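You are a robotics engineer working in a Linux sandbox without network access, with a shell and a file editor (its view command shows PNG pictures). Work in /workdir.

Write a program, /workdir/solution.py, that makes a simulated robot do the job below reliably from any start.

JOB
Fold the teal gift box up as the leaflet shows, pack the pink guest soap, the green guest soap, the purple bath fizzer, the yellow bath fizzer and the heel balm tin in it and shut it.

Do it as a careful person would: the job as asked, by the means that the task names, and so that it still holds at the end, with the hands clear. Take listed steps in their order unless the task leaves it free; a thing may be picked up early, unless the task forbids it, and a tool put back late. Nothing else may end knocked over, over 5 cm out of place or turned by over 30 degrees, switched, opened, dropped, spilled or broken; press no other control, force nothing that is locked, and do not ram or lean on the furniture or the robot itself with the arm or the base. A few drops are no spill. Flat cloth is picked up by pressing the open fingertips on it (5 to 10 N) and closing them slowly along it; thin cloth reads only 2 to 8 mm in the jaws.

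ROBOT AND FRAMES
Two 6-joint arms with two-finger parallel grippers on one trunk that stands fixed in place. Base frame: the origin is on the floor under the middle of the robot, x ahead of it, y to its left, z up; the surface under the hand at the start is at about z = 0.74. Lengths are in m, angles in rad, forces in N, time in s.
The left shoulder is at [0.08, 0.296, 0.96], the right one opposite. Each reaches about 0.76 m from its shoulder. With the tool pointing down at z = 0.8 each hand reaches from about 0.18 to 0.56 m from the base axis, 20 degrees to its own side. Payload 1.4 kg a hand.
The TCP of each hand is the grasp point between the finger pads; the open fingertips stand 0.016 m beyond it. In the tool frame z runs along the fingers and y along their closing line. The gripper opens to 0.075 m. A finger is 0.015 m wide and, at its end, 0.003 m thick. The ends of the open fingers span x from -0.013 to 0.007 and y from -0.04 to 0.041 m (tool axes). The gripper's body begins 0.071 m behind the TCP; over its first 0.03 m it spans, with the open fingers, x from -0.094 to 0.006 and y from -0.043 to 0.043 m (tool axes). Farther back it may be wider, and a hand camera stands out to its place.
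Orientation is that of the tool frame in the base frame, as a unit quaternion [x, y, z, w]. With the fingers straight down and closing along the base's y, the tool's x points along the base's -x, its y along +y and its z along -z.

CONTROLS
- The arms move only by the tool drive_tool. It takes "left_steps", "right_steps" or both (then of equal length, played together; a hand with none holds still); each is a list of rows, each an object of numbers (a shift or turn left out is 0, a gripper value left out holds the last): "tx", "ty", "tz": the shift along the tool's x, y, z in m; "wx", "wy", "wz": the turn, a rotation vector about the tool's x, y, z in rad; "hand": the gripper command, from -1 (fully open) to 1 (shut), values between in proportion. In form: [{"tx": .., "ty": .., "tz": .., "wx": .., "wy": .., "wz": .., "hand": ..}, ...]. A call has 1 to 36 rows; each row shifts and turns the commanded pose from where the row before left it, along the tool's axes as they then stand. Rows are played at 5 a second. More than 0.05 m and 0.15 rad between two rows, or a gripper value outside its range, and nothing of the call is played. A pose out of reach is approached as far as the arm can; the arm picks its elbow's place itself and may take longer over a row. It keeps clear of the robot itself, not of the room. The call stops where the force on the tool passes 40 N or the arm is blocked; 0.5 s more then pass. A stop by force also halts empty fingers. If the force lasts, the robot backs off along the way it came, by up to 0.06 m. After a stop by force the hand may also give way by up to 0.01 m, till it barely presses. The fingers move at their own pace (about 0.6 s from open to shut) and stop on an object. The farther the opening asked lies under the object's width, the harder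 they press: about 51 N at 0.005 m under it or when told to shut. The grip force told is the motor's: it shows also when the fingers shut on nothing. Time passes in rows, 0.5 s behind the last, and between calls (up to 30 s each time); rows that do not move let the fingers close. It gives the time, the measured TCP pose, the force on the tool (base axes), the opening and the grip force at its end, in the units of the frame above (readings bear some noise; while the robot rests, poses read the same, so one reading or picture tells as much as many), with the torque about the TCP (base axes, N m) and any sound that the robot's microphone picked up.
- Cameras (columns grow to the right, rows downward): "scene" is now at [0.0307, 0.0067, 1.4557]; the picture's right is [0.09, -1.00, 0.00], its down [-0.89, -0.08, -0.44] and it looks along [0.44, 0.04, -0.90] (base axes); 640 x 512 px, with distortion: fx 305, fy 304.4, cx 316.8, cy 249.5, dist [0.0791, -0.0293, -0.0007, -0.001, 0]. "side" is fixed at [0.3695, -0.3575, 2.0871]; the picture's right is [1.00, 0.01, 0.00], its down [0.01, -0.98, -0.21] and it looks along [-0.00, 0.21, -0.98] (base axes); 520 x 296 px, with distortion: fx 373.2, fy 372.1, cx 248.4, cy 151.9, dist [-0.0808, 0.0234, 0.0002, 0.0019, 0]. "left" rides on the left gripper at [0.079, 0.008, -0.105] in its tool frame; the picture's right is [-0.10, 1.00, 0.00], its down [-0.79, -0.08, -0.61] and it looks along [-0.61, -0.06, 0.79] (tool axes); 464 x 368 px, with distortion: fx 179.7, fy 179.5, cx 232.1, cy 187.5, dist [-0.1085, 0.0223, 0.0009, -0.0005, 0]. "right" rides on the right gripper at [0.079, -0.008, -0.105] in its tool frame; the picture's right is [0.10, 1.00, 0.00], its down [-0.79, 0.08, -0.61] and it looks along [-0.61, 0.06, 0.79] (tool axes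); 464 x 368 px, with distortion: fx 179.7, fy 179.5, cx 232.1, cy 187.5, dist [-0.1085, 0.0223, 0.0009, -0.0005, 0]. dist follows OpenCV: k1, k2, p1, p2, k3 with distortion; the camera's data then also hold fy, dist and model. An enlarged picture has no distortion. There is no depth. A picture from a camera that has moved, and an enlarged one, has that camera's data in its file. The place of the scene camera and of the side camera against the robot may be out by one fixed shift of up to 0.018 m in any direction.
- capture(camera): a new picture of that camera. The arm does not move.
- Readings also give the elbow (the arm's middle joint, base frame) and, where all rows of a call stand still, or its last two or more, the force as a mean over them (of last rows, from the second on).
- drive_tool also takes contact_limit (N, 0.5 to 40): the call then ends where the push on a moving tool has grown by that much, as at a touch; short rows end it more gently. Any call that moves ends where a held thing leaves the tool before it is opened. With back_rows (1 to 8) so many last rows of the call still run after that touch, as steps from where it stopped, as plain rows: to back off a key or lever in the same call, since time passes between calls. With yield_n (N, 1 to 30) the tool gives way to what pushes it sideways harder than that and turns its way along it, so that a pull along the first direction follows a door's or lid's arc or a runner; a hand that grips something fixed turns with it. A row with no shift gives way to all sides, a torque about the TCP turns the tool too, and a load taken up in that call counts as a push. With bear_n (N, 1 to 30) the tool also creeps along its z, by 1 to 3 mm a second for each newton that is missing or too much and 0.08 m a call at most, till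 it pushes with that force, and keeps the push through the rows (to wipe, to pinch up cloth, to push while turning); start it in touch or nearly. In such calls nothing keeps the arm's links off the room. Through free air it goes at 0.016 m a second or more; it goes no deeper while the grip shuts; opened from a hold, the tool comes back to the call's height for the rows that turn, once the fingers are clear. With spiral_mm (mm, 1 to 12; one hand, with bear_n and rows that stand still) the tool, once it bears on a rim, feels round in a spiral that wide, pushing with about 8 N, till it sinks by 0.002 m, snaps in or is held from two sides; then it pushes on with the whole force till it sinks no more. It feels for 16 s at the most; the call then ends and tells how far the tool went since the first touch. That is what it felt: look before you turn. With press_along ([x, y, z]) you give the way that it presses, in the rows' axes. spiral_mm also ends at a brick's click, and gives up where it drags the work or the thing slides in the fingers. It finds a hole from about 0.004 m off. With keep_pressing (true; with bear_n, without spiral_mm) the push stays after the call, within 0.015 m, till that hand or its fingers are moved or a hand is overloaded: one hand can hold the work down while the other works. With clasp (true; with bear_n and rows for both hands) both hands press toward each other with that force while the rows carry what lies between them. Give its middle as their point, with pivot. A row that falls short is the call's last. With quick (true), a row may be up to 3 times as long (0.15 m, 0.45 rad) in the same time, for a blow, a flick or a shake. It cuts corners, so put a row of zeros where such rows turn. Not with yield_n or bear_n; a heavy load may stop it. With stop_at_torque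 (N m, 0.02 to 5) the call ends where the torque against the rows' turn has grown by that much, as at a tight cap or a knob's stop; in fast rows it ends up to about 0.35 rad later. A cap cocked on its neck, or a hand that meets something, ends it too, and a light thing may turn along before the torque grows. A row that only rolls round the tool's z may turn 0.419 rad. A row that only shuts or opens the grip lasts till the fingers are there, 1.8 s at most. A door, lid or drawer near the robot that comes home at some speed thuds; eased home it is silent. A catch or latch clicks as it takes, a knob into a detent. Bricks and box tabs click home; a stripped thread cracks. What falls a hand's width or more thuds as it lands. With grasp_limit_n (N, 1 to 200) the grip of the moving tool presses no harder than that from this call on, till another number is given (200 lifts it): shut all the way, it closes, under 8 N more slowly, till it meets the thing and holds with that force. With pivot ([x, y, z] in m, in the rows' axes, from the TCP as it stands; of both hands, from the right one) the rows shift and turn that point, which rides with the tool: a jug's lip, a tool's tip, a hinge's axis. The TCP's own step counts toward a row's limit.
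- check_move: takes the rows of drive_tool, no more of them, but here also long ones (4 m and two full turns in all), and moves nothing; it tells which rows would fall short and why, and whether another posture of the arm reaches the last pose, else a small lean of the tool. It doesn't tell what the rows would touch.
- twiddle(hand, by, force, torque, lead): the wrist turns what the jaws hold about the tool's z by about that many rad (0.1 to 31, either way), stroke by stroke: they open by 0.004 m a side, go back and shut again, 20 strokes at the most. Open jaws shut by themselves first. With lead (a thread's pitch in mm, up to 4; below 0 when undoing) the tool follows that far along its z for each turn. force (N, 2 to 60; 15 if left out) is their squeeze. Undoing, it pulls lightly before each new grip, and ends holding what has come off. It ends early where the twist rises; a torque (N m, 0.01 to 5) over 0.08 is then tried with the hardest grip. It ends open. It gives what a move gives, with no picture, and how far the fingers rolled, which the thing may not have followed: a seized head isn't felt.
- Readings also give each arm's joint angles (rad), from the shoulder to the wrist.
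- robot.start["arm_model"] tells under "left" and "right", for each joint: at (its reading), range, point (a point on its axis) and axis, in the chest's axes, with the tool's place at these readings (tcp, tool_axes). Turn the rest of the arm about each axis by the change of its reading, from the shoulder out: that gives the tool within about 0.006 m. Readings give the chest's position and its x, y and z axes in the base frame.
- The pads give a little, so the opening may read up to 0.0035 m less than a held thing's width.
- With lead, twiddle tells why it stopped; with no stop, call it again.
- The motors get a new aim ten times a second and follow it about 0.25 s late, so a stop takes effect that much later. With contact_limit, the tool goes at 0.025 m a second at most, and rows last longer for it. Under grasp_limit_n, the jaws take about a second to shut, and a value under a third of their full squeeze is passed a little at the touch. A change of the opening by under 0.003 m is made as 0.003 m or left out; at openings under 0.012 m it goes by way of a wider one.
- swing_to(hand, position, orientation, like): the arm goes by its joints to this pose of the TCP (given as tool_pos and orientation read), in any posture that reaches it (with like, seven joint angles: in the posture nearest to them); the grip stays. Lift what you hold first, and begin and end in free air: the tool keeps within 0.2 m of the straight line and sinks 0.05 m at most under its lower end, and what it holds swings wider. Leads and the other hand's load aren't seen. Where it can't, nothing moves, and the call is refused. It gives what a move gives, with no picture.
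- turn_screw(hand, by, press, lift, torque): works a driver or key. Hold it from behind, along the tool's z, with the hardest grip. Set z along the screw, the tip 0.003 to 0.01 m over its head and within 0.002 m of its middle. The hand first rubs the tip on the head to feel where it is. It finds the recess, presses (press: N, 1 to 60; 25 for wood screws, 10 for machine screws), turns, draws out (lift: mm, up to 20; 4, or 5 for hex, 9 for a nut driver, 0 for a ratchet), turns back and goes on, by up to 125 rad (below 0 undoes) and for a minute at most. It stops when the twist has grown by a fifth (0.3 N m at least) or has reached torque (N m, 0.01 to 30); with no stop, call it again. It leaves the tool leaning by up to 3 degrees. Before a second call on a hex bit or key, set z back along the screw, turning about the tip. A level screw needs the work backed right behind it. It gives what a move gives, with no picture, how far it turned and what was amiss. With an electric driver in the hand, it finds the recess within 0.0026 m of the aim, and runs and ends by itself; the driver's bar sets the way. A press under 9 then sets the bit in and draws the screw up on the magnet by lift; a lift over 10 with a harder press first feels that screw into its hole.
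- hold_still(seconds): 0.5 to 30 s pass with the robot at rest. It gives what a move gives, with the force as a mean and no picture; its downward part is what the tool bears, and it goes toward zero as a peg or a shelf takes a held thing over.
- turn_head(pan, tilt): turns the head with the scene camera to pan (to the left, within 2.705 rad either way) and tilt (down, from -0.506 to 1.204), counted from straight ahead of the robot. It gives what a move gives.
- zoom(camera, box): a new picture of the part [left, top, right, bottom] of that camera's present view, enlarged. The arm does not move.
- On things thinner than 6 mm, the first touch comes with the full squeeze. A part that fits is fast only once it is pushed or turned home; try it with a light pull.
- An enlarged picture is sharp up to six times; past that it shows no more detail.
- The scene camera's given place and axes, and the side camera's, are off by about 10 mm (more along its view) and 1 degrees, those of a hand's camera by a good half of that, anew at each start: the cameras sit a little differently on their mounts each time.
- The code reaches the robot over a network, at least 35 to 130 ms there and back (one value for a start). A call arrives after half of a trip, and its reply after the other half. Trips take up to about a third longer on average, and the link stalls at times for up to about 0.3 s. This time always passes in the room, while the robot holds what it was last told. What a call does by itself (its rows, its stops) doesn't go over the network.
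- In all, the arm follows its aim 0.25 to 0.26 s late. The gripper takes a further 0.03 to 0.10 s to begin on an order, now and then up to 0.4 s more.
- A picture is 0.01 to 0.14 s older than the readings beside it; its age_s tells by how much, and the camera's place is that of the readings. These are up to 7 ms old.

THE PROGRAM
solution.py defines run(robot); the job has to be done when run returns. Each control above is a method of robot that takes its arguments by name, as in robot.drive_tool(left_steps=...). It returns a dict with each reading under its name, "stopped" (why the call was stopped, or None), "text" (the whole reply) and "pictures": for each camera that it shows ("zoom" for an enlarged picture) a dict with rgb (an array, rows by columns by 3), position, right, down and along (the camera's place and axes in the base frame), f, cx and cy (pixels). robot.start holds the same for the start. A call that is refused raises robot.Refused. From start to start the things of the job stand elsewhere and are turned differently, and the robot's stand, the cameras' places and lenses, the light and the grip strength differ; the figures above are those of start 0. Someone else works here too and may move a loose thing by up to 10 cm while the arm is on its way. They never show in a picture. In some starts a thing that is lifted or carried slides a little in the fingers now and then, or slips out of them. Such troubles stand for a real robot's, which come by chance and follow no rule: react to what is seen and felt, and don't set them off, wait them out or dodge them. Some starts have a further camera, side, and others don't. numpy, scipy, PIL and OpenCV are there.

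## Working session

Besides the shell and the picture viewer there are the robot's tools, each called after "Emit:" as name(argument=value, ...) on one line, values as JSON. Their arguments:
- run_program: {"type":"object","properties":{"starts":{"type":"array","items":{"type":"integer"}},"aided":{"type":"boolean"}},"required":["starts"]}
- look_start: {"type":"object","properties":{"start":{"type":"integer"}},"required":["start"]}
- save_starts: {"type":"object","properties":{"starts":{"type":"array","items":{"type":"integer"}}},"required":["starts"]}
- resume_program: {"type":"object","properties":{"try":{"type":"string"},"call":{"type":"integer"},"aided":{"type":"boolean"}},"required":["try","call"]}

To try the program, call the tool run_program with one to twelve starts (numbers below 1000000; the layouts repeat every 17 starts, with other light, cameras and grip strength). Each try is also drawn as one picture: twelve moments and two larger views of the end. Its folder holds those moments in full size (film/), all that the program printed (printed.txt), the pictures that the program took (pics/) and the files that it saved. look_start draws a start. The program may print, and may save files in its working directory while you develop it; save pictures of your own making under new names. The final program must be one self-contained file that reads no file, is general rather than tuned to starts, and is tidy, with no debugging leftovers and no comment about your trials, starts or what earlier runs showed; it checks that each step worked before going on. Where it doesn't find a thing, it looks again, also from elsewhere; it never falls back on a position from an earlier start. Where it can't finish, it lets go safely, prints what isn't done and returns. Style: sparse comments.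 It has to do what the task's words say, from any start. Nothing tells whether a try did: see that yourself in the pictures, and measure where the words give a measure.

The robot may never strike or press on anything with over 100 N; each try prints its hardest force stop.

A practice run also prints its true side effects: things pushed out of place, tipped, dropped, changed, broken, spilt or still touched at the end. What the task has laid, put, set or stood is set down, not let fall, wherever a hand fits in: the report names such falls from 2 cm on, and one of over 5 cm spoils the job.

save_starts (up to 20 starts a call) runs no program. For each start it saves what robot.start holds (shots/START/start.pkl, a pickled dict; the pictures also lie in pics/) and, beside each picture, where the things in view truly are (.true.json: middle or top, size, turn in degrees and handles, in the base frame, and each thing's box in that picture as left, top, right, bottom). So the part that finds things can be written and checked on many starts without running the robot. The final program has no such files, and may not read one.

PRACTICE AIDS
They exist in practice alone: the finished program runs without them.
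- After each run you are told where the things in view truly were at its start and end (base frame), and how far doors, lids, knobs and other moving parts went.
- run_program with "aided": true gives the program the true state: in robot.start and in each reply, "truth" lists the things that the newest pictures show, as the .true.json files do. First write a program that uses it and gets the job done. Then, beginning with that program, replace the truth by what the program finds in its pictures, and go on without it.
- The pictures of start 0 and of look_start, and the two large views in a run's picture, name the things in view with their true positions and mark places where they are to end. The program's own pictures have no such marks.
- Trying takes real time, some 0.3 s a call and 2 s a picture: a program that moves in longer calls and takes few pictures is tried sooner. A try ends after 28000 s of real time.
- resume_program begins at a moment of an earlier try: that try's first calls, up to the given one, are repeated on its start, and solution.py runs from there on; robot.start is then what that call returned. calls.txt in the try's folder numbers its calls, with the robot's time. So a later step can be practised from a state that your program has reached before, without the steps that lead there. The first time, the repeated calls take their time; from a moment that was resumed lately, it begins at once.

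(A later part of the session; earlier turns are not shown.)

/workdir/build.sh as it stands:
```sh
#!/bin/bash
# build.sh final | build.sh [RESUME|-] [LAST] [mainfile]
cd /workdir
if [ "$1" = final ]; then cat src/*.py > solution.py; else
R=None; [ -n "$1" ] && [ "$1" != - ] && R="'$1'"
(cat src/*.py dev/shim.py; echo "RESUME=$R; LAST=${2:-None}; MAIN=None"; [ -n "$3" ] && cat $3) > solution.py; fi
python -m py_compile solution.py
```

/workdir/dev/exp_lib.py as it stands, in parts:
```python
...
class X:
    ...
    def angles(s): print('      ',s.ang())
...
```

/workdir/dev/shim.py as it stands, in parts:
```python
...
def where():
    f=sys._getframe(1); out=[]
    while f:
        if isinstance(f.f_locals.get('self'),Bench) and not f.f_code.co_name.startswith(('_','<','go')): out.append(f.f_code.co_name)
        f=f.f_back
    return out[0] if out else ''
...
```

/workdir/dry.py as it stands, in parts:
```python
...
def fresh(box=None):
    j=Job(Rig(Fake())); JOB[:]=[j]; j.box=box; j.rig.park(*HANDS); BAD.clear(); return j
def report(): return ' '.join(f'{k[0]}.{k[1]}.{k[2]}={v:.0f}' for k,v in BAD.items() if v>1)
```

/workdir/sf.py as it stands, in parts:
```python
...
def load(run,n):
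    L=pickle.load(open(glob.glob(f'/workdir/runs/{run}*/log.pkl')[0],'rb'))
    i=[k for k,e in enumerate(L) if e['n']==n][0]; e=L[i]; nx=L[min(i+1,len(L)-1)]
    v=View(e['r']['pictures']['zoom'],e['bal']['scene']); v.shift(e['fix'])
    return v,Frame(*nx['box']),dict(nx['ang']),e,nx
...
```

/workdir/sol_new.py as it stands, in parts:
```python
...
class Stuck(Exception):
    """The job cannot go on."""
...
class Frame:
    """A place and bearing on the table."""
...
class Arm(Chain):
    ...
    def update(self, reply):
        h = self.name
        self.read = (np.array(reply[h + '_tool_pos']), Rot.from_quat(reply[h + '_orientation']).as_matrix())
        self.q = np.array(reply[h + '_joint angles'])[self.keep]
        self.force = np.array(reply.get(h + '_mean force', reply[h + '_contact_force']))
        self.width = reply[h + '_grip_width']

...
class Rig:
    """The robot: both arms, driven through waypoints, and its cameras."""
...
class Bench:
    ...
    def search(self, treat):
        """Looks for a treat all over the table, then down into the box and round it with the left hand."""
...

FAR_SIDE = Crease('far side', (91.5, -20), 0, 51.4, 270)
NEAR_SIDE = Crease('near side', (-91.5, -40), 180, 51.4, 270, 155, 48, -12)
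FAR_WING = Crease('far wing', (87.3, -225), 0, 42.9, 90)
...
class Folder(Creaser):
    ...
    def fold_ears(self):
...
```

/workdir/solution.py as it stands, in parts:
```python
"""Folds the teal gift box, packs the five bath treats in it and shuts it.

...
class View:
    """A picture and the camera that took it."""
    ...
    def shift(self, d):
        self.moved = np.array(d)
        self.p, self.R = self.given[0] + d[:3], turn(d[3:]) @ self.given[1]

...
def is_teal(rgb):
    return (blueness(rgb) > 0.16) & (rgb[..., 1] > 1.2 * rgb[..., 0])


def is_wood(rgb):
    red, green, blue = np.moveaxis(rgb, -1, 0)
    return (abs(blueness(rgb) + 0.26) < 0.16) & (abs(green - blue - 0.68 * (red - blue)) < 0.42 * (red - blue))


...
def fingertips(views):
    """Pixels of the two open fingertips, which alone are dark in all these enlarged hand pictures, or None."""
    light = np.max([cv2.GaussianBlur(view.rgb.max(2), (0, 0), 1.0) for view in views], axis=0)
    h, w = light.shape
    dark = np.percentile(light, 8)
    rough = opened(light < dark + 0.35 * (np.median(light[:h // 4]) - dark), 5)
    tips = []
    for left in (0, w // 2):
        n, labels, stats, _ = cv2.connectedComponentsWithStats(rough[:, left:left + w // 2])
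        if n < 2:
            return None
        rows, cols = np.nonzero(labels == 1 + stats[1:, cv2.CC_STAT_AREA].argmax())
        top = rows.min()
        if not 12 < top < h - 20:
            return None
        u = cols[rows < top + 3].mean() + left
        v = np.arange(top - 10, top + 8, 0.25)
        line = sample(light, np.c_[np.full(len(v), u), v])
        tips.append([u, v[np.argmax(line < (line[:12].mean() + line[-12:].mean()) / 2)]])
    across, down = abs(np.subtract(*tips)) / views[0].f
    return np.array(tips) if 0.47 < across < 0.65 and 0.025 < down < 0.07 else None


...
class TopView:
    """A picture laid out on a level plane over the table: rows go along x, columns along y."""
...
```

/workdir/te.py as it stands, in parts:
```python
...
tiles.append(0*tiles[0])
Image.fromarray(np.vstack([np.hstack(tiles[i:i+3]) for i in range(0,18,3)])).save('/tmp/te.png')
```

```bash
cd /workdir; cat dry.py; cat src/85_packer.py
```

```text
"""dry.py START : runs solution.py on a fake robot, reporting reach and guard problems"""
import runpy,pickle,numpy as np,sys,os
os.chdir('/tmp')
G=runpy.run_path('/workdir/solution.py')['run'].__globals__
exec(open('/workdir/dev/hull.py').read(),G)
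globals().update({k:v for k,v in G.items() if not k.startswith('__')})
class Fake:
    Refused=KeyError
    def __init__(s,k=0): s.start=pickle.load(open(f'/workdir/shots/{k}/start.pkl','rb'))
def call(s,control,**kw):
    D['n']+=1; D['rows']=D.get('rows',0)+max([len(v)+3 for k,v in kw.items() if k.endswith('_steps')]+[5*kw.get('seconds',0)])
    for a in s.arms.values(): a.read=a.aim; a.width=0.003; a.q=a.inverse(*a.aim,a.q)[0]
    return dict(text='',stopped=None,t=0)
Rig.call=call; Rig.settle=lambda s,h:None
Rig.servo=lambda s,f,h,way,most=0,extra=0,**k:s.go(f,**{h:way},**k) or np.zeros(3)
BAD={}
old=Arm.aim_for
def aim_for(s,*a):
    r=old(s,*a)
    if sys._getframe(1).f_code.co_name=='reaches' or os.environ.get('FINAL'): return r
    k=(where(),s.name[0],'miss'); BAD[k]=max(BAD.get(k,0),r[2]*1000); return r
Arm.aim_for=aim_for
def check(s,h,rows):
    a=s.arms[h]; o=s.arms['left' if h=='right' else 'right']; q=a.q; oh=o.hull(o.inverse(*o.aim,o.q)[0])
    for aim,_ in rows:
        q,m=a.inverse(*aim,q); hl=a.hull(q)
        for n,v in(('miss',m*1000),('trunk',8-1000*gap_to_trunk(hl)),('arms',8-1000*gap_between(hl,oh))):
            k=(where(),h[0],n); BAD[k]=max(BAD.get(k,0),v)
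G['CHECK']=check
def fresh(box=None):
    j=Job(Rig(Fake())); JOB[:]=[j]; j.box=box; j.rig.park(*HANDS); BAD.clear(); return j
def report(): return ' '.join(f'{k[0]}.{k[1]}.{k[2]}={v:.0f}' for k,v in BAD.items() if v>1)


class Packer(Creaser):
    """Moves the treats and their tray."""

    def survey(self):
        near = np.array([450, 130])
        view = self.rig.zoom(ROOM.world([np.r_[near, 0]]), 230)
        seen = [spot.at[:2] for treat in TREATS if (spot := find_treat(view, treat, near, 230))]
        self.find_tray(np.median(seen or [near], axis=0))
        self.tray_home = self.tray
        self.table = FreeTable(self.rig.overview(), self.box, self.tray)

    def tray_reach(self):
        """How far the tray spreads to either side of its middle."""
        return abs(self.tray.R[1, :2]) @ TRAY / 2

    def make_room(self):
        least = self.origin[1] + self.tray_reach() + 20
        if self.tray.at[1] < least - 12:
            self.slide_tray(self.table.place_for_tray(self.tray, least))

    def put_tray_back(self):
        self.find_tray(self.tray.at[:2])
        if self.tray.apart(self.tray_home) > 30:
            most = self.tray_home.at[1] - self.tray_reach() - 100
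            self.persist('the box is in the way of the tray', lambda: self.box.at[1] < most + 8,
                         lambda: self.push_box(most))
            self.slide_tray(self.tray_home)

    def push_box(self, to_y):
        at = At((0, 84, 33), tool(-90, 42, 90), 70)
        self.approach('left', at.shifted(15 * EY), 45)
        self.box = self.box.moved(0, to_y - self.box.at[1])
        self.go(left=[at, at, at.backed(80)], pace=10)

    def slide_tray(self, place):
        """Takes the tray by its left rim, on the line of the move through its middle."""
        rig = self.rig
        for _ in range(4):
            tray = self.tray
            place = Frame(*place.at[:2], tray.yaw + (place.yaw - tray.yaw + 90) % 180 - 90)
            if tray.apart(place) < 25:
                return
            quarter = round(tray.yaw / 90)
            half_x, half_y = np.roll(TRAY, quarter) / 2
            start, end = tray.moved(0, 0, -90 * quarter), place.moved(0, 0, -90 * quarter)
            dx, dy, _ = start.local(end.world([0, 0, 0]))
            at = At((np.clip(half_y * dx / (dy or 1), 45 - half_x, half_x - 45), half_y - 2, 5), tool(0, 15), 24)
            try:
                rig.travel(start, 'left', at.shifted(25 * EZ))
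                rig.settle('left')
                rig.go(start, left=[at] * 2 + [at._replace(jaws=0)] * 6, pace=8, grip=30)
                rig.go(end, left=[at._replace(jaws=0)] * 3 + [at] * 3 + [at.shifted(60 * EZ)], pace=8, swing=0.04)
            except Snag:
                self.release()
            self.find_tray((tray.at + place.at)[:2] / 2)
        raise Stuck('the tray does not come along')

    def wall_distance(self, point):
        """How far a point of the table lies outside the box's walls."""
        return (abs(self.box.local(ROOM.world(point))[:2]) - (91.5, 79)).max()

    def review(self):
        """Finds the box and the treats anew, and fetches the box back if it has strayed."""
        self.rig.park('left', height=95)
        self.look()
        if self.box.apart(self.before_robot(*PACKING_PLACE)) > 55:
            self.carry(self.before_robot(*PACKING_PLACE))
        self.rig.park('right', height=self.clearance())
        self.find_treats()

    def next_treat(self, placed, tries):
        """The next treat that has not been set down at its place, or None. Those in the box come first, and those
        that may be hidden under others last."""
        def urgency(treat):
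            spot = self.spots.get(treat)
            return not spot, tries[treat] // 4, spot and self.wall_distance(spot.at) > 0

        self.review()
        for treat in sorted(TREATS, key=urgency):
            spot = self.spots[treat] = self.spots.get(treat) or self.search(treat)
            if treat in placed and np.linalg.norm(spot.at - self.box.moved(*treat.place).at) < 12:
                continue
            if tries[treat] < 10:
                return treat
            if self.wall_distance(spot.at) > -THICKNESS:
                raise Stuck(f'the {treat.name} is not well in the box')
        return None

    def pack(self):
        placed, missed, tries = set(), {}, dict.fromkeys(TREATS, 0)
        while treat := self.next_treat(placed, tries):
            tries[treat] += 1
            placed.discard(treat)
            try:
                self.put(treat, *self.pick(treat, missed))
                placed.add(treat)
            except Snag:
                self.set_down()

    def grasp(self, treat, spot):
        """The grip within reach that leaves the fingers most room, and how far it leans. A treat that does not lie
        flat is best taken by its ends."""
        outward = np.sign(self.wall_distance(spot.at))

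        def cost(option):
            (bearing, size), lean, aside = option
            hand = Frame(*spot.at[:2], bearing).moved(aside, 0)
            ends, shanks = ([hand.moved(x, side * (size / 2 + 12)).at for side in (-1, 1) for x in (back, 12)]
                            for back in (-5, -5 - 0.8 * lean))
            gaps = [np.linalg.norm(end - place.at) - other.length / 2
                    for end in ends for other, place in self.spots.items() if other != treat]
            gaps += [outward * self.wall_distance(shank) - 8 for shank in shanks]
            room = min(gaps + [self.table.room[self.table.cell(hand.moved(30, 0).at)] - 45, 12])
            awkward = size != treat.width if spot.flat else abs(cos(bearing - spot.yaw)) > 0.5
            return 12 * awkward + 0.3 * abs(lean - treat.lean - 2) + 0.03 * abs(bearing + 25) + abs(aside) / 2 - room

        if spot.flat and treat.width == treat.length:
            holds = [(bearing, treat.width) for bearing in range(-105, 76, 15)]
        else:
            holds = [(spot.yaw + 90 * k, treat.length if k % 2 else treat.width) for k in range(-2, 2)]
        for (bearing, size), lean, aside in sorted(product(holds, range(-10, 48, 4), (0, -5, 5)), key=cost):
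            point = Frame(*spot.at[:2], bearing).moved(aside, 0).at + 8.5 * EZ
            at = At(point, tool(bearing, lean, bearing + 180), size + 20)
            if bearing < 85 and self.rig.arms['left'].reaches(ROOM, at):
                return at, lean
        raise Stuck(f'the {treat.name} is out of reach')

    def pick(self, treat, missed):
        """Gives the measure that the treat is held by and the hand's lean. Where the hand camera does not find the
        treat lying flat, the scene camera has to see it there a second time."""
        rig, spot = self.rig, self.spots[treat]
        rig.travel(ROOM, 'left', self.grasp(treat, spot)[0].shifted(60 * EZ))
        rig.settle('left')
        seen = find_treat(rig.hand_view('left'), treat, spot.at[:2], 18)
        if seen and seen.flat and spot.flat:
            spot = Spot(*seen.at[:2], spot.yaw + (seen.yaw - spot.yaw + 45) % 90 - 45)
        elif np.linalg.norm(missed.get(treat, ROOM).at - spot.at) > 5:
            missed[treat] = spot
            raise Snag('it is not where it was')
        at, lean = self.grasp(treat, spot)
        rig.go(ROOM, left=[at.shifted(60 * EZ), at.shifted(22 * EZ)])
        rig.settle('left')
        rig.go(ROOM, left=[at] * 2 + [at._replace(jaws=0)] * 7, pace=10, grip=12)
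        size = min(treat.width, treat.length, THICKNESS, key=lambda size: abs(size - rig.opening('left')))
        self.check_hold(size, 4)
        return size, lean

    def check_hold(self, size, leeway=8):
        if abs(self.rig.opening('left') - size) > leeway:
            raise Snag('it is not in the hand')

    def put(self, treat, size, lean):
        """Carries the treat low, lifts it over the front wall and sets it down."""
        rig, bearing = self.rig, -30 if treat.width == treat.length else -90 * (size == treat.length)
        at = At(np.r_[treat.place, 7.5], tool(bearing, np.clip(lean, treat.lean - 8, 30), bearing + 180), 0)
        start = At(self.box.local(rig.goals['left'].point), self.box.R.T @ rig.goals['left'].turn, 0)
        low = start.shifted(35 * EZ)
        before_wall = low.shifted(-max(low.point[1] - 135, 0) * EY)
        self.go(left=[low, before_wall, before_wall.shifted(35 * EZ), at.shifted(70 * EZ)], pace=20)
        self.check_hold(size)
        self.go(left=[at.shifted(28 * EZ)], pace=20)
        rig.settle('left')
        self.check_hold(size)
        self.go(left=[at.shifted(height * EZ) for height in (18, 10, 4, 1, 0, 0)])
        free = at._replace(jaws=size + 8)
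        self.go(left=[free] * 3 + [free.shifted(20 * EZ), free.shifted(80 * EZ)])

    def set_down(self):
        """Lowers whatever the left hand still holds till it rests, and lets go."""
        rig = self.rig
        if rig.opening('left') > 12 and rig.goals['left'].jaws == 0:
            here = ROOM.local(rig.arms['left'].tip)
            way = [At(np.r_[here[:2], z], rig.goals['left'].turn) for z in np.arange(here[2], 8, -10)]
            with suppress(Snag):
                rig.servo(ROOM, 'left', way, most=4)
        self.release()
```

```bash
cd /workdir; ./build.sh; cat > d3.py <<'E'
from dry2 import *
for yaw in (-8,-3,3):
  for x in (335,345,355,365,385,405,415,425,435):
    j=fresh(Frame(x,-200,yaw)); j.angles.update({'near side':82,'far side':82})
    j.fold_ears(); print(yaw,x,report(),flush=True)
E
FINAL=1 python d3.py
```

```text
-8 335 turn_ear.r.miss=2 turn_ear.r.trunk=11
-8 345 turn_ear.r.trunk=2
-8 355 
-8 365 
-8 385 
-8 405 
-8 415 
-8 425 
-8 435 
-3 335 turn_ear.r.trunk=1
-3 345 
-3 355 
-3 365 
-3 385 
-3 405 
-3 415 
-3 425 
-3 435 
3 335 
3 345 
3 355 
3 365 
3 385 
3 405 
3 415 
3 425 
3 435 
```

```bash
cd /workdir; cat > te2.py <<'E'
import pickle,numpy as np,cv2,glob,runpy
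S=type('S',(),runpy.run_path('/workdir/solution.py'))
from PIL import Image
tiles=[]
for f in sorted(glob.glob('runs/1[12]*/log.pkl')):
    try: L=pickle.load(open(f,'rb'))
    except Exception as e: continue
    caps=[l for l in L if l['name']=='capture' and l['kw']['camera']=='scene']
    if len(caps)<2 or caps[0]['n']>10: continue
    l=caps[1]; v=S.View(l['r']['pictures']['scene'],l['bal']['scene']); v.shift(l['fix'])
    tb=[t for k in L[:12] for t in (k['r'].get('truth') or []) if t['name']=='teal gift box']
    t=S.TopView(v,2,0,(100,-560),(500,160))
    sm=cv2.blur(t.rgb,(3,3)); on=S.is_wood(sm)|S.is_teal(sm)
    im=np.uint8(np.clip(t.rgb,0,255))*np.where(on,1,0.5)[...,None]
    im=np.uint8(im)[::-1,::-1].copy()
    for x in (250,300):
        r=im.shape[0]-1-(x-100)//2; im[r,::4]=(255,0,0)
    cv2.putText(im,f.split('/')[1]+(' dx=%.0f'%(l['box'][0]-1000*tb[0]['centre'][0]) if tb else ''),(5,20),0,0.6,(255,0,0),2)
    tiles.append(im)
while len(tiles)%4: tiles.append(0*tiles[0])
Image.fromarray(np.vstack([np.hstack(tiles[i:i+4]) for i in range(0,len(tiles),4)])).save('/tmp/te.png')
E
python te2.py
```

```text
(no output)
```

View /tmp/te.png

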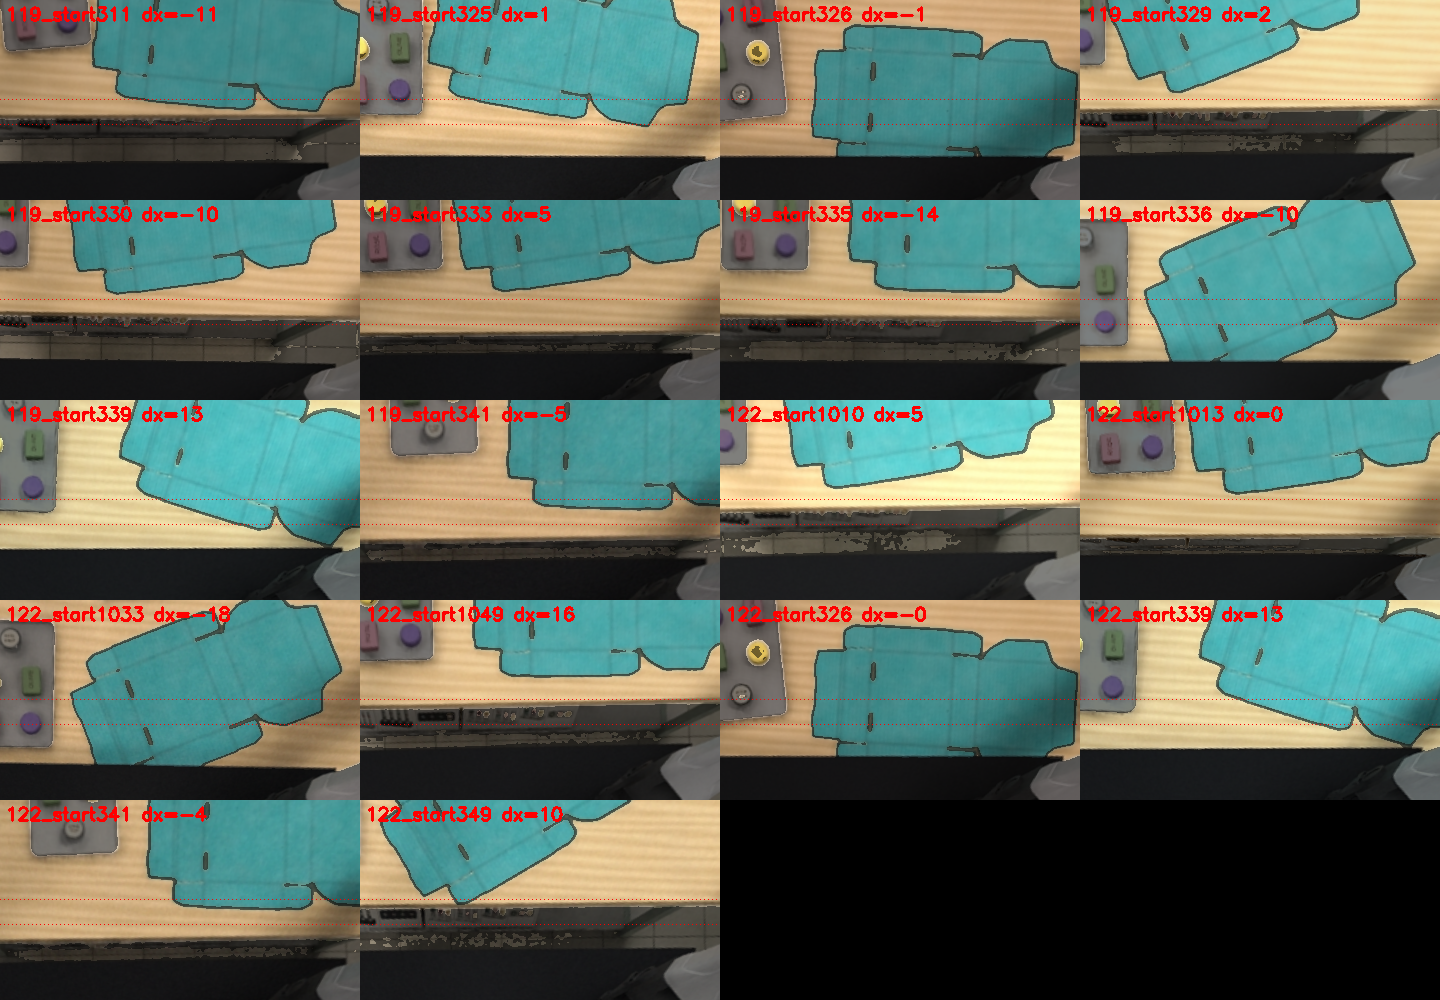

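```bash
cd /workdir; cat > fs_stat.py <<'E'
import glob,re,sys
for f in sorted(glob.glob('runs/*/trace.txt')):
    run=f.split('/')[1]
    if int(run[:3])<99: continue
    L=open(f).read().split('\n')
    try: a=next(i for i,l in enumerate(L) if l.startswith('MARK 2')); b=next(i for i,l in enumerate(L) if l.startswith('MARK 3'))
    except StopIteration: continue
    out=[];op=''
    for l in L[a:b]:
        m=re.match(r'#\d+ (lift|wedge|bend_over|slide) ',l)
        if m: op=m[1][0]
        elif op and l.strip().startswith('fit'):
            m=re.search(r'fit (-?\d+),(-?\d+),(-?\d+)',l); fs=re.search(r'fs(\d+)(/\d+)?',l)
            if op=='s': out=['S'+m[1]]
            else: out.append(op+m[1]+('(%s)'%fs[0][2:] if fs else ''))
            op=''
    print(run,' '.join(out))
E
python fs_stat.py
```

```text
099_start19 S390 l385(19/23) w379(23/40) w373(71) b374(83)
099_start22 S383 l382(16/20) w376(27/42) w374(70) b376(81/85) b377(82/86)
099_start24 S404 l401(18/22) w396(29/41) w394(70) b391(82)
099_start25 S383 l380(18/23) w374(35/44) w369(63) b370(82)
099_start27 S376 l373(19/23) w368(40/44) b371(82/85)
099_start29 S396 l393(18/21) w387(26/42) b389(82/85) b389(81/85)
099_start35 S395 l390(22/25) w378(36/45) w373(71) b375(83)
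099_start40 S393 l391(19) w386(31/41) w384(74) b380(82) b379(84)
099_start43 S392 l391(19) w386(36/42) w383(63) b381(82)
099_start54 S371 b369(83)
101_start208 S403 l399(20/24) w392(23/44) w380(69) b379(83)
101_start213 S402 l401(19/22) w397(40/44) b394(83)
101_start216 S393 l389(18/22) w383(35/43) w377(63) b375(82)
104_start310 S380 l378(16/20) w373(24/39) w372(74) b373(83)
104_start311 S374 l374(16/21) w370(24/41) w368(65) b368(83)
104_start314 S379 l375(17/21) w369(23/41) w362(62) b361(83)
104_start317 S410 l408(18/22) w402(22/40) w400(72) b400(82)
104_start318 S402 l401(18/21) w396(27/40) w393(72) b394(83)
104_start319 S402
104_start320 S375 l374(15/21) w368(40) b371(82/85) b371(82/85)
104_start321 S375 l368(21/26) w359(44) b359(82)
104_start322 S394 b390(82) b389(83)
104_start323 S405
104_start324 S372 l368(4) l363(23/31) w355(40/47) b357(81/85) b357(81/85)
105_start311 S378 l374(18/22) w369(22/44) w366(65) b370(82/85)
105_start325 S392 l387(21/27) w377(40/46) b378(83)
105_start326 S384 b383(84)
105_start329 S392 l389(18/21) w382(34/40) w375(64) b371(82)
105_start330 S385 l383(17/22) w376(35/41) w371(72) b371(82)
105_start332 S403 l404(17/21) w400(35/42) w398(70) b397(82)
105_start333 S394 l394(17/21) w388(25/41) w375(88/102)
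105_start335 S377 l374(18/21) w368(25/40) w361(71) b362(83)
105_start336 S382
105_start339 S399 b396(82)
105_start341 S382 l377(21/27) w369(40/43) b374(82/85) b375(82)
105_start349 S406 l405(20/23) w401(40/43) b403(81/84) b401(81/84)
108_start1013 S387 l385(20) w381(40/42) b385(82/85) b385(82/86)
108_start208 S401 l397(21/26) w391(22/45) w388(72) b387(82)
108_start216 S397 l393(19/22) w388(41/44) b391(81/86) b390(81/86)
108_start311 S377 l374(16/21) w371(26/40) w369(73) b369(83)
108_start325 S390 l387(22/28) w381(41/46) b383(82/85) b384(82/86)
108_start326 S381 b378(84)
108_start335 S375 l372(20) w369(43) b371(82/85)
108_start336 S383
108_start349 S408 l408(19) w403(31/42) w404(65) b400(82) b398(83)
108_start351 S396 l391(20/26) w386(23/44) w377(62) b377(82)
108_start352 S399 l397(18/21) w393(40/43) b394(82) b394(82/86)
108_start354 S393 l392(17/22) w388(27/42) w384(61) b383(82)
114_start1033 S367 b365(83)
114_start1037 S391
114_start1039 S387 l382(22/26) w376(34/44) w369(62) b370(83)
119_start311 S374 l372(18/22) w368(21/42) w368(65) b368(82)
119_start325 S389 l383(19/25) w378(35/44) w350(58) b349(82)
119_start326 S390 l388(73) w388(72) b382(72) b377(82)
119_start329 S389 l386(19) w380(40/43) b376(82) b372(83)
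119_start330 S384 l383(19/22) w378(35/43) w375(67) b374(83)
119_start333 S390 l389(20/23) w381(44) b383(82/85) b381(82/85)
119_start335 S375 l373(18/20) w369(35/40) w368(71) b367(82)
119_start336 S385 b384(83)
119_start339 S403 b402(82) b399(82)
119_start341 S380 l374(18/26) w371(26/44) w342(66/82) b337(44) b339(82) b338(81/84)
122_start1010 S392 l391(19/22) w388(35/43) w389(70) b389(83)
122_start1013 S388 l386(21/24) w382(30/43) w377(64) b377(82) b377(82)
122_start1033 S373 b370(82)
122_start1049 S399 l398(18/22) w395(27/43) w379(53/79) b376(82) b375(82)
122_start326 S383 b378(82)
122_start339 S402 b398(82) b396(83)
122_start341 S380 l375(21/26) w371(31/44) w344(68/82) b334(35/46) w317(65/78) b320(81/84) b321(81/84)
122_start349 S405 l401(19/24) w395(39/44) b393(82)
```

```bash
cd /workdir; for f in 10_geometry 20_arm 30_view 40_box 60_rig 75_crease 80_folder; do diff src_113/$f.py src/$f.py; done; grep -E "wedge|bend_over| fit " runs/122_start341/trace.txt | sed -n '/ns83 fs31/,/fs65/p' | cut -c1-200; echo; grep -E "wedge" runs/122_start1049/trace.txt | tail -5 | cut -c1-200; grep -E "wedge" runs/122_start1013/trace.txt | tail -4 | cut -c1-200
```

```text
6a7
> from itertools import product
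38a39
> PACKING_PLACE = 395, -85, 0
156c156
<         for ease in (0, 1, 2.5, 4, 5.5):
---
>         for ease in (0, 1, 2.5, 4):
159c159
<             if self.tip('left')[2] < 38:
---
>             if self.tip('left')[2] < 42 + 2 * ease:
220c220
<         self.carry(self.before_robot(395, -85, 0))
---
>         self.carry(self.before_robot(*PACKING_PLACE))
   fit 371,-216,-6 moved[-4.3 -0.9  0.3] err[-1.   0.1  0.5] mis=0.001 d=0.3 ns83 fs31/44
#127 wedge  r 116,-19,5 e=1,1,1 F=-1,-2,4 w=58.0/0  
#128 wedge  r 110,-19,5 e=-4,1,1 F=-0,0,4 w=27.4/3 [381,-208,-7 t0] fs=57 
#129 wedge  r 92,-21,23 e=-7,-1,5 F=2,0,1 w=14.4/6 [372,-210,-6 t2] fs=118 ns=83 stopped in row 15 (right hand): the force on the tool passed its limit at 46 N (the readings are from after the stop); 
   fit 344,-224,-5 moved[-26.  -10.4   1.5] err[ 2.1 -1.3  0. ] mis=0.007 d=0.3 ns82 fs68/82
#137 bend_over  r 111,-19,40 e=5,1,5 F=1,1,0 w=23.4/0 [345,-212,-5 t0] fs=41 
#138 bend_over  r 96,-22,36 e=-2,-2,-2 F=3,0,-0 w=0.0/3 [341,-211,-5 t0] fs=46 
   fit 334,-221,-4 moved[-10.1   2.2   0.6] err[-1.8 -0.2  0.6] mis=0.002 d=0.3 ns82 fs35/46
#145 wedge  r 114,-19,5 e=0,1,1 F=-4,-1,5 w=56.2/0  
#146 wedge  r 109,-20,5 e=-4,-0,1 F=-0,0,4 w=26.6/0 [345,-212,-5 t0] fs=58 
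#147 wedge  r 105,-18,23 e=6,2,6 F=1,-0,5 w=16.9/12 [348,-212,-5 t1] fs=116 stopped in row 15 (right hand): the force on the tool passed its limit at 40 N (the readings are from after the stop); the c
   fit 317,-223,-4 moved[-16.9  -3.6   0.5] err[ 2.1 -0.4  0. ] mis=0.008 d=0.5 ns68/83 fs65/78

#142 wedge  r 104,-21,31 e=0,-1,9 F=-5,-0,23 w=36.3/13 fs=84 
#143 wedge  r 111,-19,71 e=-1,1,-3 F=-0,0,-1 w=62.5/0 [380,-200,-7 t0] fs=43 
#150 wedge  r 117,-18,6 e=2,2,2 F=1,-1,5 w=59.6/0  
#151 wedge  r 111,-19,6 e=-4,1,2 F=-0,0,5 w=21.1/3 [388,-202,-7 t0] fs=65 
#152 wedge  r 106,-18,23 e=9,2,8 F=0,1,1 w=15.9/10 [386,-203,-6 t1] fs=117 stopped in row 15 (right hand): the force on the tool passed its limit at 40 N (the readings are from after the stop); the co
#434 wedge  r -36,-306,7 e=-1,-0,3 F=1,-0,7 w=53.4/0  
#435 wedge  r -36,-302,7 e=-1,4,3 F=-1,2,6 w=24.6/3 [374,-164,8 t0] flap=54 
#436 wedge  r -35,-294,15 e=0,-0,1 F=2,-3,23 w=19.0/14 [373,-164,8 t0] flap=105 
#437 wedge  r -38,-298,69 e=-3,-0,-5 F=3,-2,-2 w=52.7/0 [373,-160,8 t0] flap=58 
```

```bash
cd /workdir; grep -H "passed its limit" runs/1[012]*/trace.txt | sed -E 's/runs\/([^/]*)\/trace.txt:#([0-9]+) ([a-z_]*) +([lr] [-0-9,]*).*stopped in row ([0-9]+).*limit at ([0-9]+) N.*/\1 \2 \3 \4 row\5 \6N/' | cut -c1-100 | head -70; echo; for r in runs/10[458]*/trace.txt runs/119*/trace.txt runs/122*/trace.txt; do awk -v r=$r '/MARK 2/{p=1} /MARK 3/{p=0} p&&/ wedge +r (9|10|11)[0-9]/&&/fs=/{print substr(r,6,14),$0}' $r | sed -n 2p | cut -c1-120; done | head -60
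```

```text
103_start54 249 draw_home l -18,76,11 row2 40N
104_start324 113 lift r 121,-18,28 row12 40N
105_start326 80 wedge r 116,-19,29 row4 43N
105_start330 91 wedge r -118,-39,21 row4 40N
105_start333 152 wedge r 104,-17,24 row16 45N
105_start336 80 wedge r 119,-21,29 row5 42N
108_start216 248 draw_home l -15,87,10 row10 40N
108_start352 254 roll_over l -14,70,52 row2 40N
117_start332 440  l 174,304,26 row4 40N
runs/117_start332/trace.txt:GAVE UP Snag('stopped in row 4 (left hand): the force on the tool passed
119_start325 144 wedge r 97,-20,21 row15 41N
119_start326 222 draw_home l -15,77,10 row2 40N
119_start326 245 draw_home l -16,79,9 row2 40N
119_start329 282 draw_home l -16,79,9 row2 40N
119_start341 131 wedge r 90,-23,18 row15 46N
119_start341 248 draw_home l -15,86,11 row10 40N
122_start1033 81 wedge r 116,-21,23 row8 40N
122_start1049 152 wedge r 106,-18,23 row15 40N
122_start341 129 wedge r 92,-21,23 row15 46N
122_start341 147 wedge r 105,-18,23 row15 40N

104_start310/t #149 wedge  r 112,-22,69 e=-3,-2,-5 F=-1,-1,-2 w=63.5/0 [385,-198,-6 t0] fs=39 
104_start311/t #153 wedge  r 104,-19,28 e=1,1,5 F=-4,-0,22 w=40.9/13 [386,-201,-6 t0] fs=79 
104_start314/t #149 wedge  r 102,-19,25 e=-1,1,2 F=-4,0,23 w=42.5/14 [384,-202,-6 t0] fs=79 
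104_start317/t #147 wedge  r 115,-21,69 e=1,-1,-5 F=-1,0,-3 w=63.2/0 [388,-196,-5 t0] fs=40 
104_start318/t #154 wedge  r 113,-21,70 e=-2,-1,-4 F=2,-0,-0 w=62.4/0 [388,-199,-4 t0] fs=40 
104_start319/t #81 wedge  r 115,-22,69 e=-1,-2,-5 F=0,-0,-1 w=63.3/0 [310,-199,23 t0] fs=35 
104_start320/t #146 wedge  r 103,-22,29 e=1,-2,7 F=-6,-0,24 w=43.8/14 [394,-198,-5 t0] fs=79 
104_start321/t #147 wedge  r 99,-20,26 e=-3,-0,5 F=-4,1,24 w=36.5/14 fs=87 
104_start322/t #79 wedge  r 101,-22,25 e=-2,-2,3 F=-3,0,23 w=39.2/13 fs=85 
104_start323/t #80 wedge  r 100,-19,24 e=-4,1,1 F=-3,-0,22 w=39.1/12 fs=86 
104_start324/t #132 wedge  r 99,-21,22 e=-3,-1,0 F=-2,1,21 w=36.7/12 fs=91 
105_start311/t #153 wedge  r 103,-20,29 e=0,-0,7 F=-5,-1,23 w=36.7/12 [385,-204,-6 t0] fs=84 
105_start325/t #161 wedge  r 99,-20,25 e=-3,-0,4 F=-4,0,24 w=37.2/14 fs=87 
105_start326/t #79 wedge  r 104,-19,29 e=-1,1,7 F=-5,1,24 w=35.8/17 fs=79 
105_start329/t #167 wedge  r 112,-21,68 e=-3,-1,-6 F=-3,-2,-1 w=62.7/0 [379,-195,-6 t0] fs=40 
105_start330/t #162 wedge  r 115,-21,70 e=-0,-1,-4 F=0,-1,-2 w=63.7/0 [386,-201,-5 t0] fs=41 
105_start332/t #128 wedge  r 111,-20,69 e=1,-0,-5 F=-5,-2,-1 w=63.0/0 [388,-189,-5 t0] fs=42 
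105_start333/t #142 wedge  r 103,-21,28 e=0,-1,7 F=-4,-1,24 w=39.8/14 [389,-204,-6 t0] fs=80 
105_start335/t #144 wedge  r 112,-21,70 e=-3,-1,-4 F=-0,0,-2 w=63.3/0 [381,-198,-5 t0] fs=40 
105_start336/t #79 wedge  r 103,-19,24 e=-2,1,2 F=-4,1,23 w=42.5/13 fs=70 
105_start339/t #80 wedge  r 111,-20,68 e=-3,-0,-6 F=-3,0,-2 w=63.2/0 [385,-281,-17 t0] fs=41 
105_start341/t #123 wedge  r 111,-21,70 e=-2,-1,-4 F=-2,-0,-1 w=62.3/0 [374,-208,-7 t0] fs=43 
105_start349/t #133 wedge  r 104,-21,27 e=0,-1,4 F=-3,-1,22 w=40.9/14 fs=82 
108_start1013/ #143 wedge  r 103,-20,28 e=-0,-0,6 F=-4,-1,22 w=41.0/14 fs=81 
108_start208/t #135 wedge  r 100,-21,27 e=-2,-1,5 F=-4,1,23 w=36.9/13 fs=87 
108_start216/t #145 wedge  r 103,-22,30 e=0,-2,8 F=-5,-1,23 w=37.4/14 [386,-198,-6 t0] fs=84 
108_start311/t #153 wedge  r 113,-21,70 e=-1,-1,-4 F=-1,1,-2 w=63.1/0 [382,-201,-6 t0] fs=40 
108_start325/t #147 wedge  r 100,-19,25 e=-2,1,3 F=-4,0,24 w=38.0/14 fs=87 
108_start326/t #79 wedge  r 103,-19,28 e=-1,1,6 F=-5,0,24 w=37.5/14 fs=79 
108_start335/t #140 wedge  r 103,-21,30 e=-0,-1,7 F=-6,-1,25 w=40.0/14 [385,-199,-6 t0] fs=82 
108_start336/t #80 wedge  r 114,-21,72 e=-1,-1,-2 F=-1,1,-1 w=64.5/0 [312,-197,23 t0] fs=36 
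108_start349/t #148 wedge  r 105,-21,29 e=2,-1,7 F=-5,-0,24 w=41.3/14 [396,-190,-6 t0] fs=80 
108_start351/t #145 wedge  r 101,-20,26 e=-2,-0,3 F=-5,1,24 w=37.7/14 fs=85 
108_start352/t #154 wedge  r 102,-21,31 e=-1,-1,8 F=-5,-1,24 w=38.5/13 fs=82 
108_start354/t #141 wedge  r 102,-22,27 e=-1,-2,6 F=-3,-1,21 w=40.6/12 fs=82 
119_start311/t #154 wedge  r 103,-22,27 e=0,-2,5 F=-2,-0,22 w=39.9/12 fs=81 
119_start325/t #134 wedge  r 100,-21,26 e=-3,-1,4 F=-3,1,22 w=37.6/13 fs=85 
119_start326/t #80 wedge  r 115,-21,71 e=1,-1,-3 F=-1,-0,-2 w=63.4/0 [292,-212,-3 t0] fs=38 
119_start329/t #166 wedge  r 102,-19,31 e=0,1,9 F=-6,-1,24 w=37.4/13 fs=83 
119_start330/t #135 wedge  r 102,-22,31 e=-0,-2,9 F=-6,-0,25 w=39.4/14 fs=83 
119_start333/t #147 wedge  r 100,-21,29 e=-2,-1,8 F=-4,-1,23 w=35.0/12 fs=86 
119_start335/t #142 wedge  r 114,-19,67 e=-1,1,-7 F=-0,-0,-0 w=62.5/0 [382,-200,-5 t0] fs=40 
119_start336/t #80 wedge  r 115,-20,71 e=0,-0,-3 F=1,0,-2 w=64.3/0 [313,-198,23 t0] fs=36 
119_start339/t #79 wedge  r 101,-23,27 e=-1,-3,5 F=-3,1,23 w=38.0/12 [389,-282,-17 t0] fs=85 
119_start341/t #122 wedge  r 100,-21,24 e=-3,-1,2 F=-4,2,23 w=37.4/14 fs=86 
122_start1010/ #135 wedge  r 104,-22,32 e=1,-2,10 F=-6,0,25 w=38.7/14 fs=83 
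122_start1013/ #142 wedge  r 102,-22,28 e=-1,-2,5 F=-4,-1,24 w=41.0/14 fs=82 
122_start1033/ #80 wedge  r 103,-18,25 e=-1,2,4 F=-5,-0,24 w=41.0/14 [314,-195,23 t0] fs=72 
122_start1049/ #142 wedge  r 104,-21,31 e=0,-1,9 F=-5,-0,23 w=36.3/13 fs=84 
122_start326/t #79 wedge  r 104,-19,25 e=1,1,3 F=-2,-0,22 w=42.6/13 fs=75 
122_start339/t #79 wedge  r 101,-22,26 e=-1,-2,5 F=-4,0,25 w=38.0/14 fs=84 
122_start341/t #120 wedge  r 100,-21,25 e=-3,-1,3 F=-3,2,23 w=37.4/12 fs=86 
122_start349/t #148 wedge  r 103,-21,29 e=1,-1,7 F=-3,-1,23 w=38.5/14 fs=84 
```

```bash
cd /workdir; cat > fw_stat.py <<'E'
import glob,re,sys
for f in sorted(glob.glob('runs/*/trace.txt')):
    run=f.split('/')[1]
    if int(run[:3])<104: continue
    L=open(f).read().split('\n')
    try: a=next(i for i,l in enumerate(L) if l.startswith('MARK 6')); b=next(i for i,l in enumerate(L) if l.startswith('MARK 7'))
    except StopIteration: continue
    out=[];op='';w=''
    for l in L[a:b]:
        m=re.match(r'#\d+ (lift|wedge|bend_over|slide|flatten) ',l)
        if m:
            op=m[1][0]
            if op=='w' and (k:=re.search(r'w=([\d.]+)/\d+ .*fw=(\d+)',l)): w+=f'{float(k[1]):.0f}>{k[2]},'
        elif op and l.strip().startswith('fit'):
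            fs=re.search(r'fw(\d+)(/\d+)?',l)
            if op=='s': break
            out.append(op+('(%s)'%fs[0][2:] if fs else '')+w); w=''
            op=''
    print(run,' '.join(out))
E
python fw_stat.py | tail -42
```

```text
104_start310 l(16/22) w(35/43)32>28,32>82,55>43, w(66)19>63,14>122,49>67, b(82) f(101)
104_start311 l(20/26) w(41/45)32>31,32>86,54>45, b(96)
104_start314 l(19/26) w(38/43)35>29,35>83,55>43, w(61)20>62,19>115,48>63, b(82) f(102)
104_start317 l(19/27) w(39/44)36>28,35>84,54>44, b(96)
104_start318 l(21/24) w(39/44)33>29,32>84,55>44, b(95)
104_start319 l(18/23) w(34/42)35>27,36>80,55>42, w(65)2>86,15>121,48>66, b(81) f(101)
104_start320 l(16/21) w(31/40)37>77,56>40, w(64)22>60,16>120,50>66, b(83) f(102)
104_start321 l(23/26) w(40/45)33>30,33>85,54>45, b(93)
104_start322 l(18/22) w(31/40)37>78,54>40, w(62/66)20>62,16>120,50>66, b(81) f(103)
104_start323 l(21/27) w(35/44)36>29,35>84,54>44, b(98)
104_start324 l(23/27) w(41/46)32>32,32>86,54>46, b(94)
105_start311 l(17/21) w(34/41)32>27,35>79,55>41, w(71)23>57,6>133,50>73, f(100)
105_start325 l(20/26) w(40/46)32>31,31>87,54>46, b(94)
105_start326 l(18/21) w(34/41)37>78,55>41, w(65)15>68,15>122,49>67, b(78) f(102)
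105_start329 l(21) w(41/43)35>25,33>82,54>43, b(96)
105_start330 l(20) w(40/42)32>28,35>80,55>42, b(96)
105_start332 l(19) w(31/41)33>26,34>79,55>41, b(94)
105_start333 l(20) w(35/42)31>28,31>82,55>42, w(70)17>67,9>131,49>72, f(101)
105_start335 l(18/23) w(37/44)33>28,32>83,55>44, w(62/66)18>65,16>120,50>66, b(84) f(100)
105_start336 l(18/21) w(33/40)37>77,55>40, w(63)18>64,18>117,51>64, b(95)
105_start339 l(18/21) w(33/41)32>27,36>78,55>41, w(65)18>64,15>123,50>67, b(79) f(101)
105_start341 l(23/27) w(40/45)33>31,34>86,54>45, b(95)
105_start349 l(22) w(35/40)37>77,54>40, w(63)21>60,17>119,49>65, b(82) f(102)
119_start311 l(15/21) w(31/42)32>28,35>80,56>42, w(61/64)17>66,18>118,50>64, b(94)
119_start325 l(19/24) w(40/43)33>28,34>82,54>43, b(96)
119_start326 l(18/22) w(32/41)37>78,55>41, w(65)24>56,16>120,50>66, b(82) f(102)
119_start329 l(23) w(37/42)32>28,32>82,54>42, b(95)
119_start330 l(17/21) w(40)31>28,34>80,55>42, b(95)
119_start333 l(19) w(40/42)30>29,32>82,54>42, b(96)
119_start335 l(18/22) w(36/42)36>79,54>42, w(64)21>60,17>119,49>65, b(81) f(101)
119_start336 l(20) w(40/42)34>26,34>81,54>42, b(98)
119_start339 l(19) w(35/42)35>25,34>80,54>42, w(65)20>61,15>122,50>67, b(79) f(101)
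119_start341 l(17/22) w(27/41)37>78,55>41, w(65)22>58,16>120,53>67, b(80) f(101)
122_start1010 l(20) w(40/44)34>26,33>82,54>44, b(94)
122_start1013 l(20) w(35/41)37>79,54>41, w(61/64)2>87,19>116,49>64, b(81) f(101)
122_start1033 l(18) w(32/41)34>25,35>78,54>41, w(64)24>56,16>121,50>66, b(93)
122_start326 l(21/26) w(40/45)35>29,35>84,54>45, b(81) f(103)
122_start339 l(17/21) w(31/42)33>26,34>80,55>42, b(95)
122_start349 l(23) w(34/42)36>25,35>79,54>42, b(94)
```

```bash
cd /workdir; cat ed.py; cat > dev/m_ear.py <<'E'

open('/workdir/dev/m_ear.py').close()
def MAIN(j):
    old=Rig.go
    def go(s,frame,**k):
        w=k.get('right')
        if w and len(w)==18 and j.angles['far front ear']>70:
            for i in range(0,18,2): old(s,frame,right=w[i:i+2])
            raise Stuck('done')
        return old(s,frame,**k)
    Rig.go=go
    j.fold_ears()
E
./build.sh 122_start1049/mark_178 None dev/m_ear.py
```

```text
import glob
def sub(f,a,b):
    f=glob.glob(f'/workdir/src/{f}*.py')[0] if '.' not in f else f
    s=open(f).read(); assert s.count(a)==1,(f,a,s.count(a)); open(f,'w').write(s.replace(a,b))
def between(f,a,z,b):
    f=glob.glob(f'/workdir/src/{f}*.py')[0] if '.' not in f else f
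    s=open(f).read(); assert s.count(a)==1,(f,a,s.count(a)); i=s.index(a); j=s.index(z,i+1) if z else len(s); open(f,'w').write(s[:i]+b+s[j:])
```

Emit:
resume_program(try="122_start1049", call=178, aided=true)

```text
start 1049: the program ran to its end; ended at 360 s after 29 calls; force stops 1, the hardest at 40 N; side effects: gift box right front ear is still touched; picture: runs/123_start1049/film.png
truly, at the start (base frame, m): teal gift box middle [0.471, -0.276, 0.741], turned 179.0 degrees; pink guest soap middle [0.41, 0.12, 0.753], turned -87.0 degrees; teal gift box inside top [0.471, -0.278, 0.743], turned 179.0 degrees; green guest soap middle [0.492, 0.038, 0.753], turned -87.0 degrees; purple bath fizzer middle [0.41, 0.038, 0.753], turned -90.0 degrees; yellow bath fizzer middle [0.492, 0.12, 0.753], turned -90.0 degrees; heel balm tin middle [0.572, 0.08, 0.753], turned -90.0 degrees; teal gift box right front ear middle [0.356, -0.167, 0.741], turned to -0.0 degrees (shut 90.0, open 0.0); teal gift box right side middle [0.354, -0.275, 0.741], turned to 0.0 degrees (shut 90.0, open 0.0); teal gift box front wall middle [0.473, -0.169, 0.741], turned to -0.0 degrees (shut 90.0, open 0.0); teal gift box wall top middle [0.473, -0.14, 0.741], turned to -0.0 degrees (shut 90.0, open 0.0); teal gift box inner wall middle [0.474, -0.112, 0.741], turned to -0.0 degrees (shut 90.0, open 0.0); teal gift box right back ear middle [0.352, -0.381, 0.741], turned to 0.0 degrees (shut 90.0, open 0.0); teal gift box back wall middle [0.469, -0.384, 0.741], turned to -0.0 degrees (shut 90.0, open 0.0); teal gift box left front ear middle [0.59, -0.171, 0.741], turned to -0.0 degrees (shut 90.0, open 0.0); teal gift box left side middle [0.588, -0.278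, 0.741], turned to 0.0 degrees (shut 90.0, open 0.0)
truly, at the end (base frame, m): teal gift box middle [0.35, -0.214, 0.75], turned 171.0 degrees; pink guest soap middle [0.388, 0.137, 0.753], turned -86.0 degrees; green guest soap middle [0.472, 0.055, 0.753], turned -86.0 degrees; purple bath fizzer middle [0.39, 0.054, 0.753], turned -89.0 degrees; yellow bath fizzer middle [0.471, 0.138, 0.753], turned -89.0 degrees; heel balm tin middle [0.551, 0.099, 0.753], turned -89.0 degrees; teal gift box right front ear middle [0.284, -0.149, 0.767], turned to 144.5 degrees (shut 90.0, open 0.0); teal gift box right side middle [0.259, -0.2, 0.765], turned to 93.2 degrees (shut 90.0, open 0.0); teal gift box front wall middle [0.367, -0.108, 0.752], turned to 0.6 degrees (shut 90.0, open 0.0); teal gift box wall top middle [0.371, -0.079, 0.753], turned to -0.4 degrees (shut 90.0, open 0.0); teal gift box inner wall middle [0.374, -0.053, 0.763], turned to 20.2 degrees (shut 90.0, open 0.0); teal gift box left front ear middle [0.423, -0.145, 0.788], turned to 86.3 degrees (shut 90.0, open 0.0); teal gift box right back ear middle [0.242, -0.306, 0.763], turned to -1.2 degrees (shut 90.0, open 0.0); teal gift box left side middle [0.44, -0.228, 0.787], turned to 83.8 degrees (shut 90.0, open 0.0); teal gift box back wall middle [0.334, -0.32, 0.748], turned to 0.0 degrees (shut 90.0, open 0.0); teal gift box left back ear middle [0.424, -0.334, 0.785], turned to -1.0 degrees (shut 90.0, open 0.0)
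truly, parts that move: teal gift box right front ear turns from 90 (shut) to 0 (open) degrees: -0 at the start, -11.7 to 144.5 on the way, 144.5 at the end; teal gift box right side turns from 90 (shut) to 0 (open) degrees: 0 at the start, 0 to 141.8 on the way, 93.2 at the end; teal gift box front wall turns from 90 (shut) to 0 (open) degrees: -0 at the start, -0.1 to 0.9 on the way, 0.6 at the end; teal gift box wall top turns from 90 (shut) to 0 (open) degrees: -0 at the start, -0.4 to 2.8 on the way, -0.4 at the end; teal gift box inner wall turns from 90 (shut) to 0 (open) degrees: -0 at the start, -0 to 45.6 on the way, 20.2 at the end; teal gift box right back ear turns from 90 (shut) to 0 (open) degrees: 0 at the start, -11.9 to 0.1 on the way, -1.2 at the end; teal gift box back wall turns from 90 (shut) to 0 (open) degrees: -0 at the start, -0.3 to 0.3 on the way, 0 at the end; teal gift box left front ear turns from 90 (shut) to 0 (open) degrees: -0 at the start, -11.7 to 149.5 on the way, 86.3 at the end
GAVE UP 207 Stuck('done')
```

```bash
cd /workdir; tail -16 runs/123_start1049/trace.txt | cut -c1-200; diff -r src src_113 | wc -l; grep -n "felt" src/*.py
```

```text
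#194 turn_ear  r 54,79,91 e=-1,-1,2 F=-3,-1,-1 w=30.0/0 [361,-206,-2 t0] ffe=87 fs=84 
#195 look zoom   
   fit 375,-192,-1 moved[ 0.8 -6.7  2.9] err[ 0.3  0.6 -0. ] mis=0.000 d=0.5 ns80 fs84 inner18 ffe85
#196 approach  r -109,110,85 e=-1,-0,0 F=1,0,0 w=44.0/0  
#197 approach zoom    glance=0.000
#198 turn_ear  r -87,111,38 e=0,1,1 F=-1,-0,-0 w=2.2/50 [359,-207,-4 t0] nfe=10 ns=85 
#199 turn_ear  r -80,109,39 e=0,2,2 F=0,1,7 w=2.2/49 [358,-209,-5 t0] nfe=22 
#200 turn_ear  r -72,105,40 e=0,2,2 F=-1,1,8 w=2.2/49 [356,-210,-6 t2] nfe=37 ns=88 
#201 turn_ear  r -66,98,40 e=1,2,2 F=0,1,10 w=2.2/50 [355,-211,-6 t3] nfe=52 
#202 turn_ear  r -62,89,40 e=2,1,1 F=1,0,11 w=2.2/50 [355,-211,-7 t4] nfe=68 ns=90 
#203 turn_ear  r -60,80,40 e=2,1,1 F=2,2,9 w=2.2/49 [354,-211,-7 t5] nfe=84 ns=91 
#204 turn_ear  r -61,72,40 e=2,1,1 F=2,1,8 w=2.2/49 [354,-212,-7 t6] nfe=99 
#205 turn_ear  r -65,64,39 e=2,2,1 F=3,1,9 w=2.2/49 nfe=115 
#206 turn_ear  r -70,56,39 e=2,1,1 F=3,1,6 w=2.2/50 [351,-214,-9 t6] nfe=129 
#207 turn_ear  r -76,51,38 e=3,1,1 F=2,1,8 w=2.2/50 [350,-214,-9 t7] nfe=144 ns=93 
GAVE UP Stuck('done')
299
```

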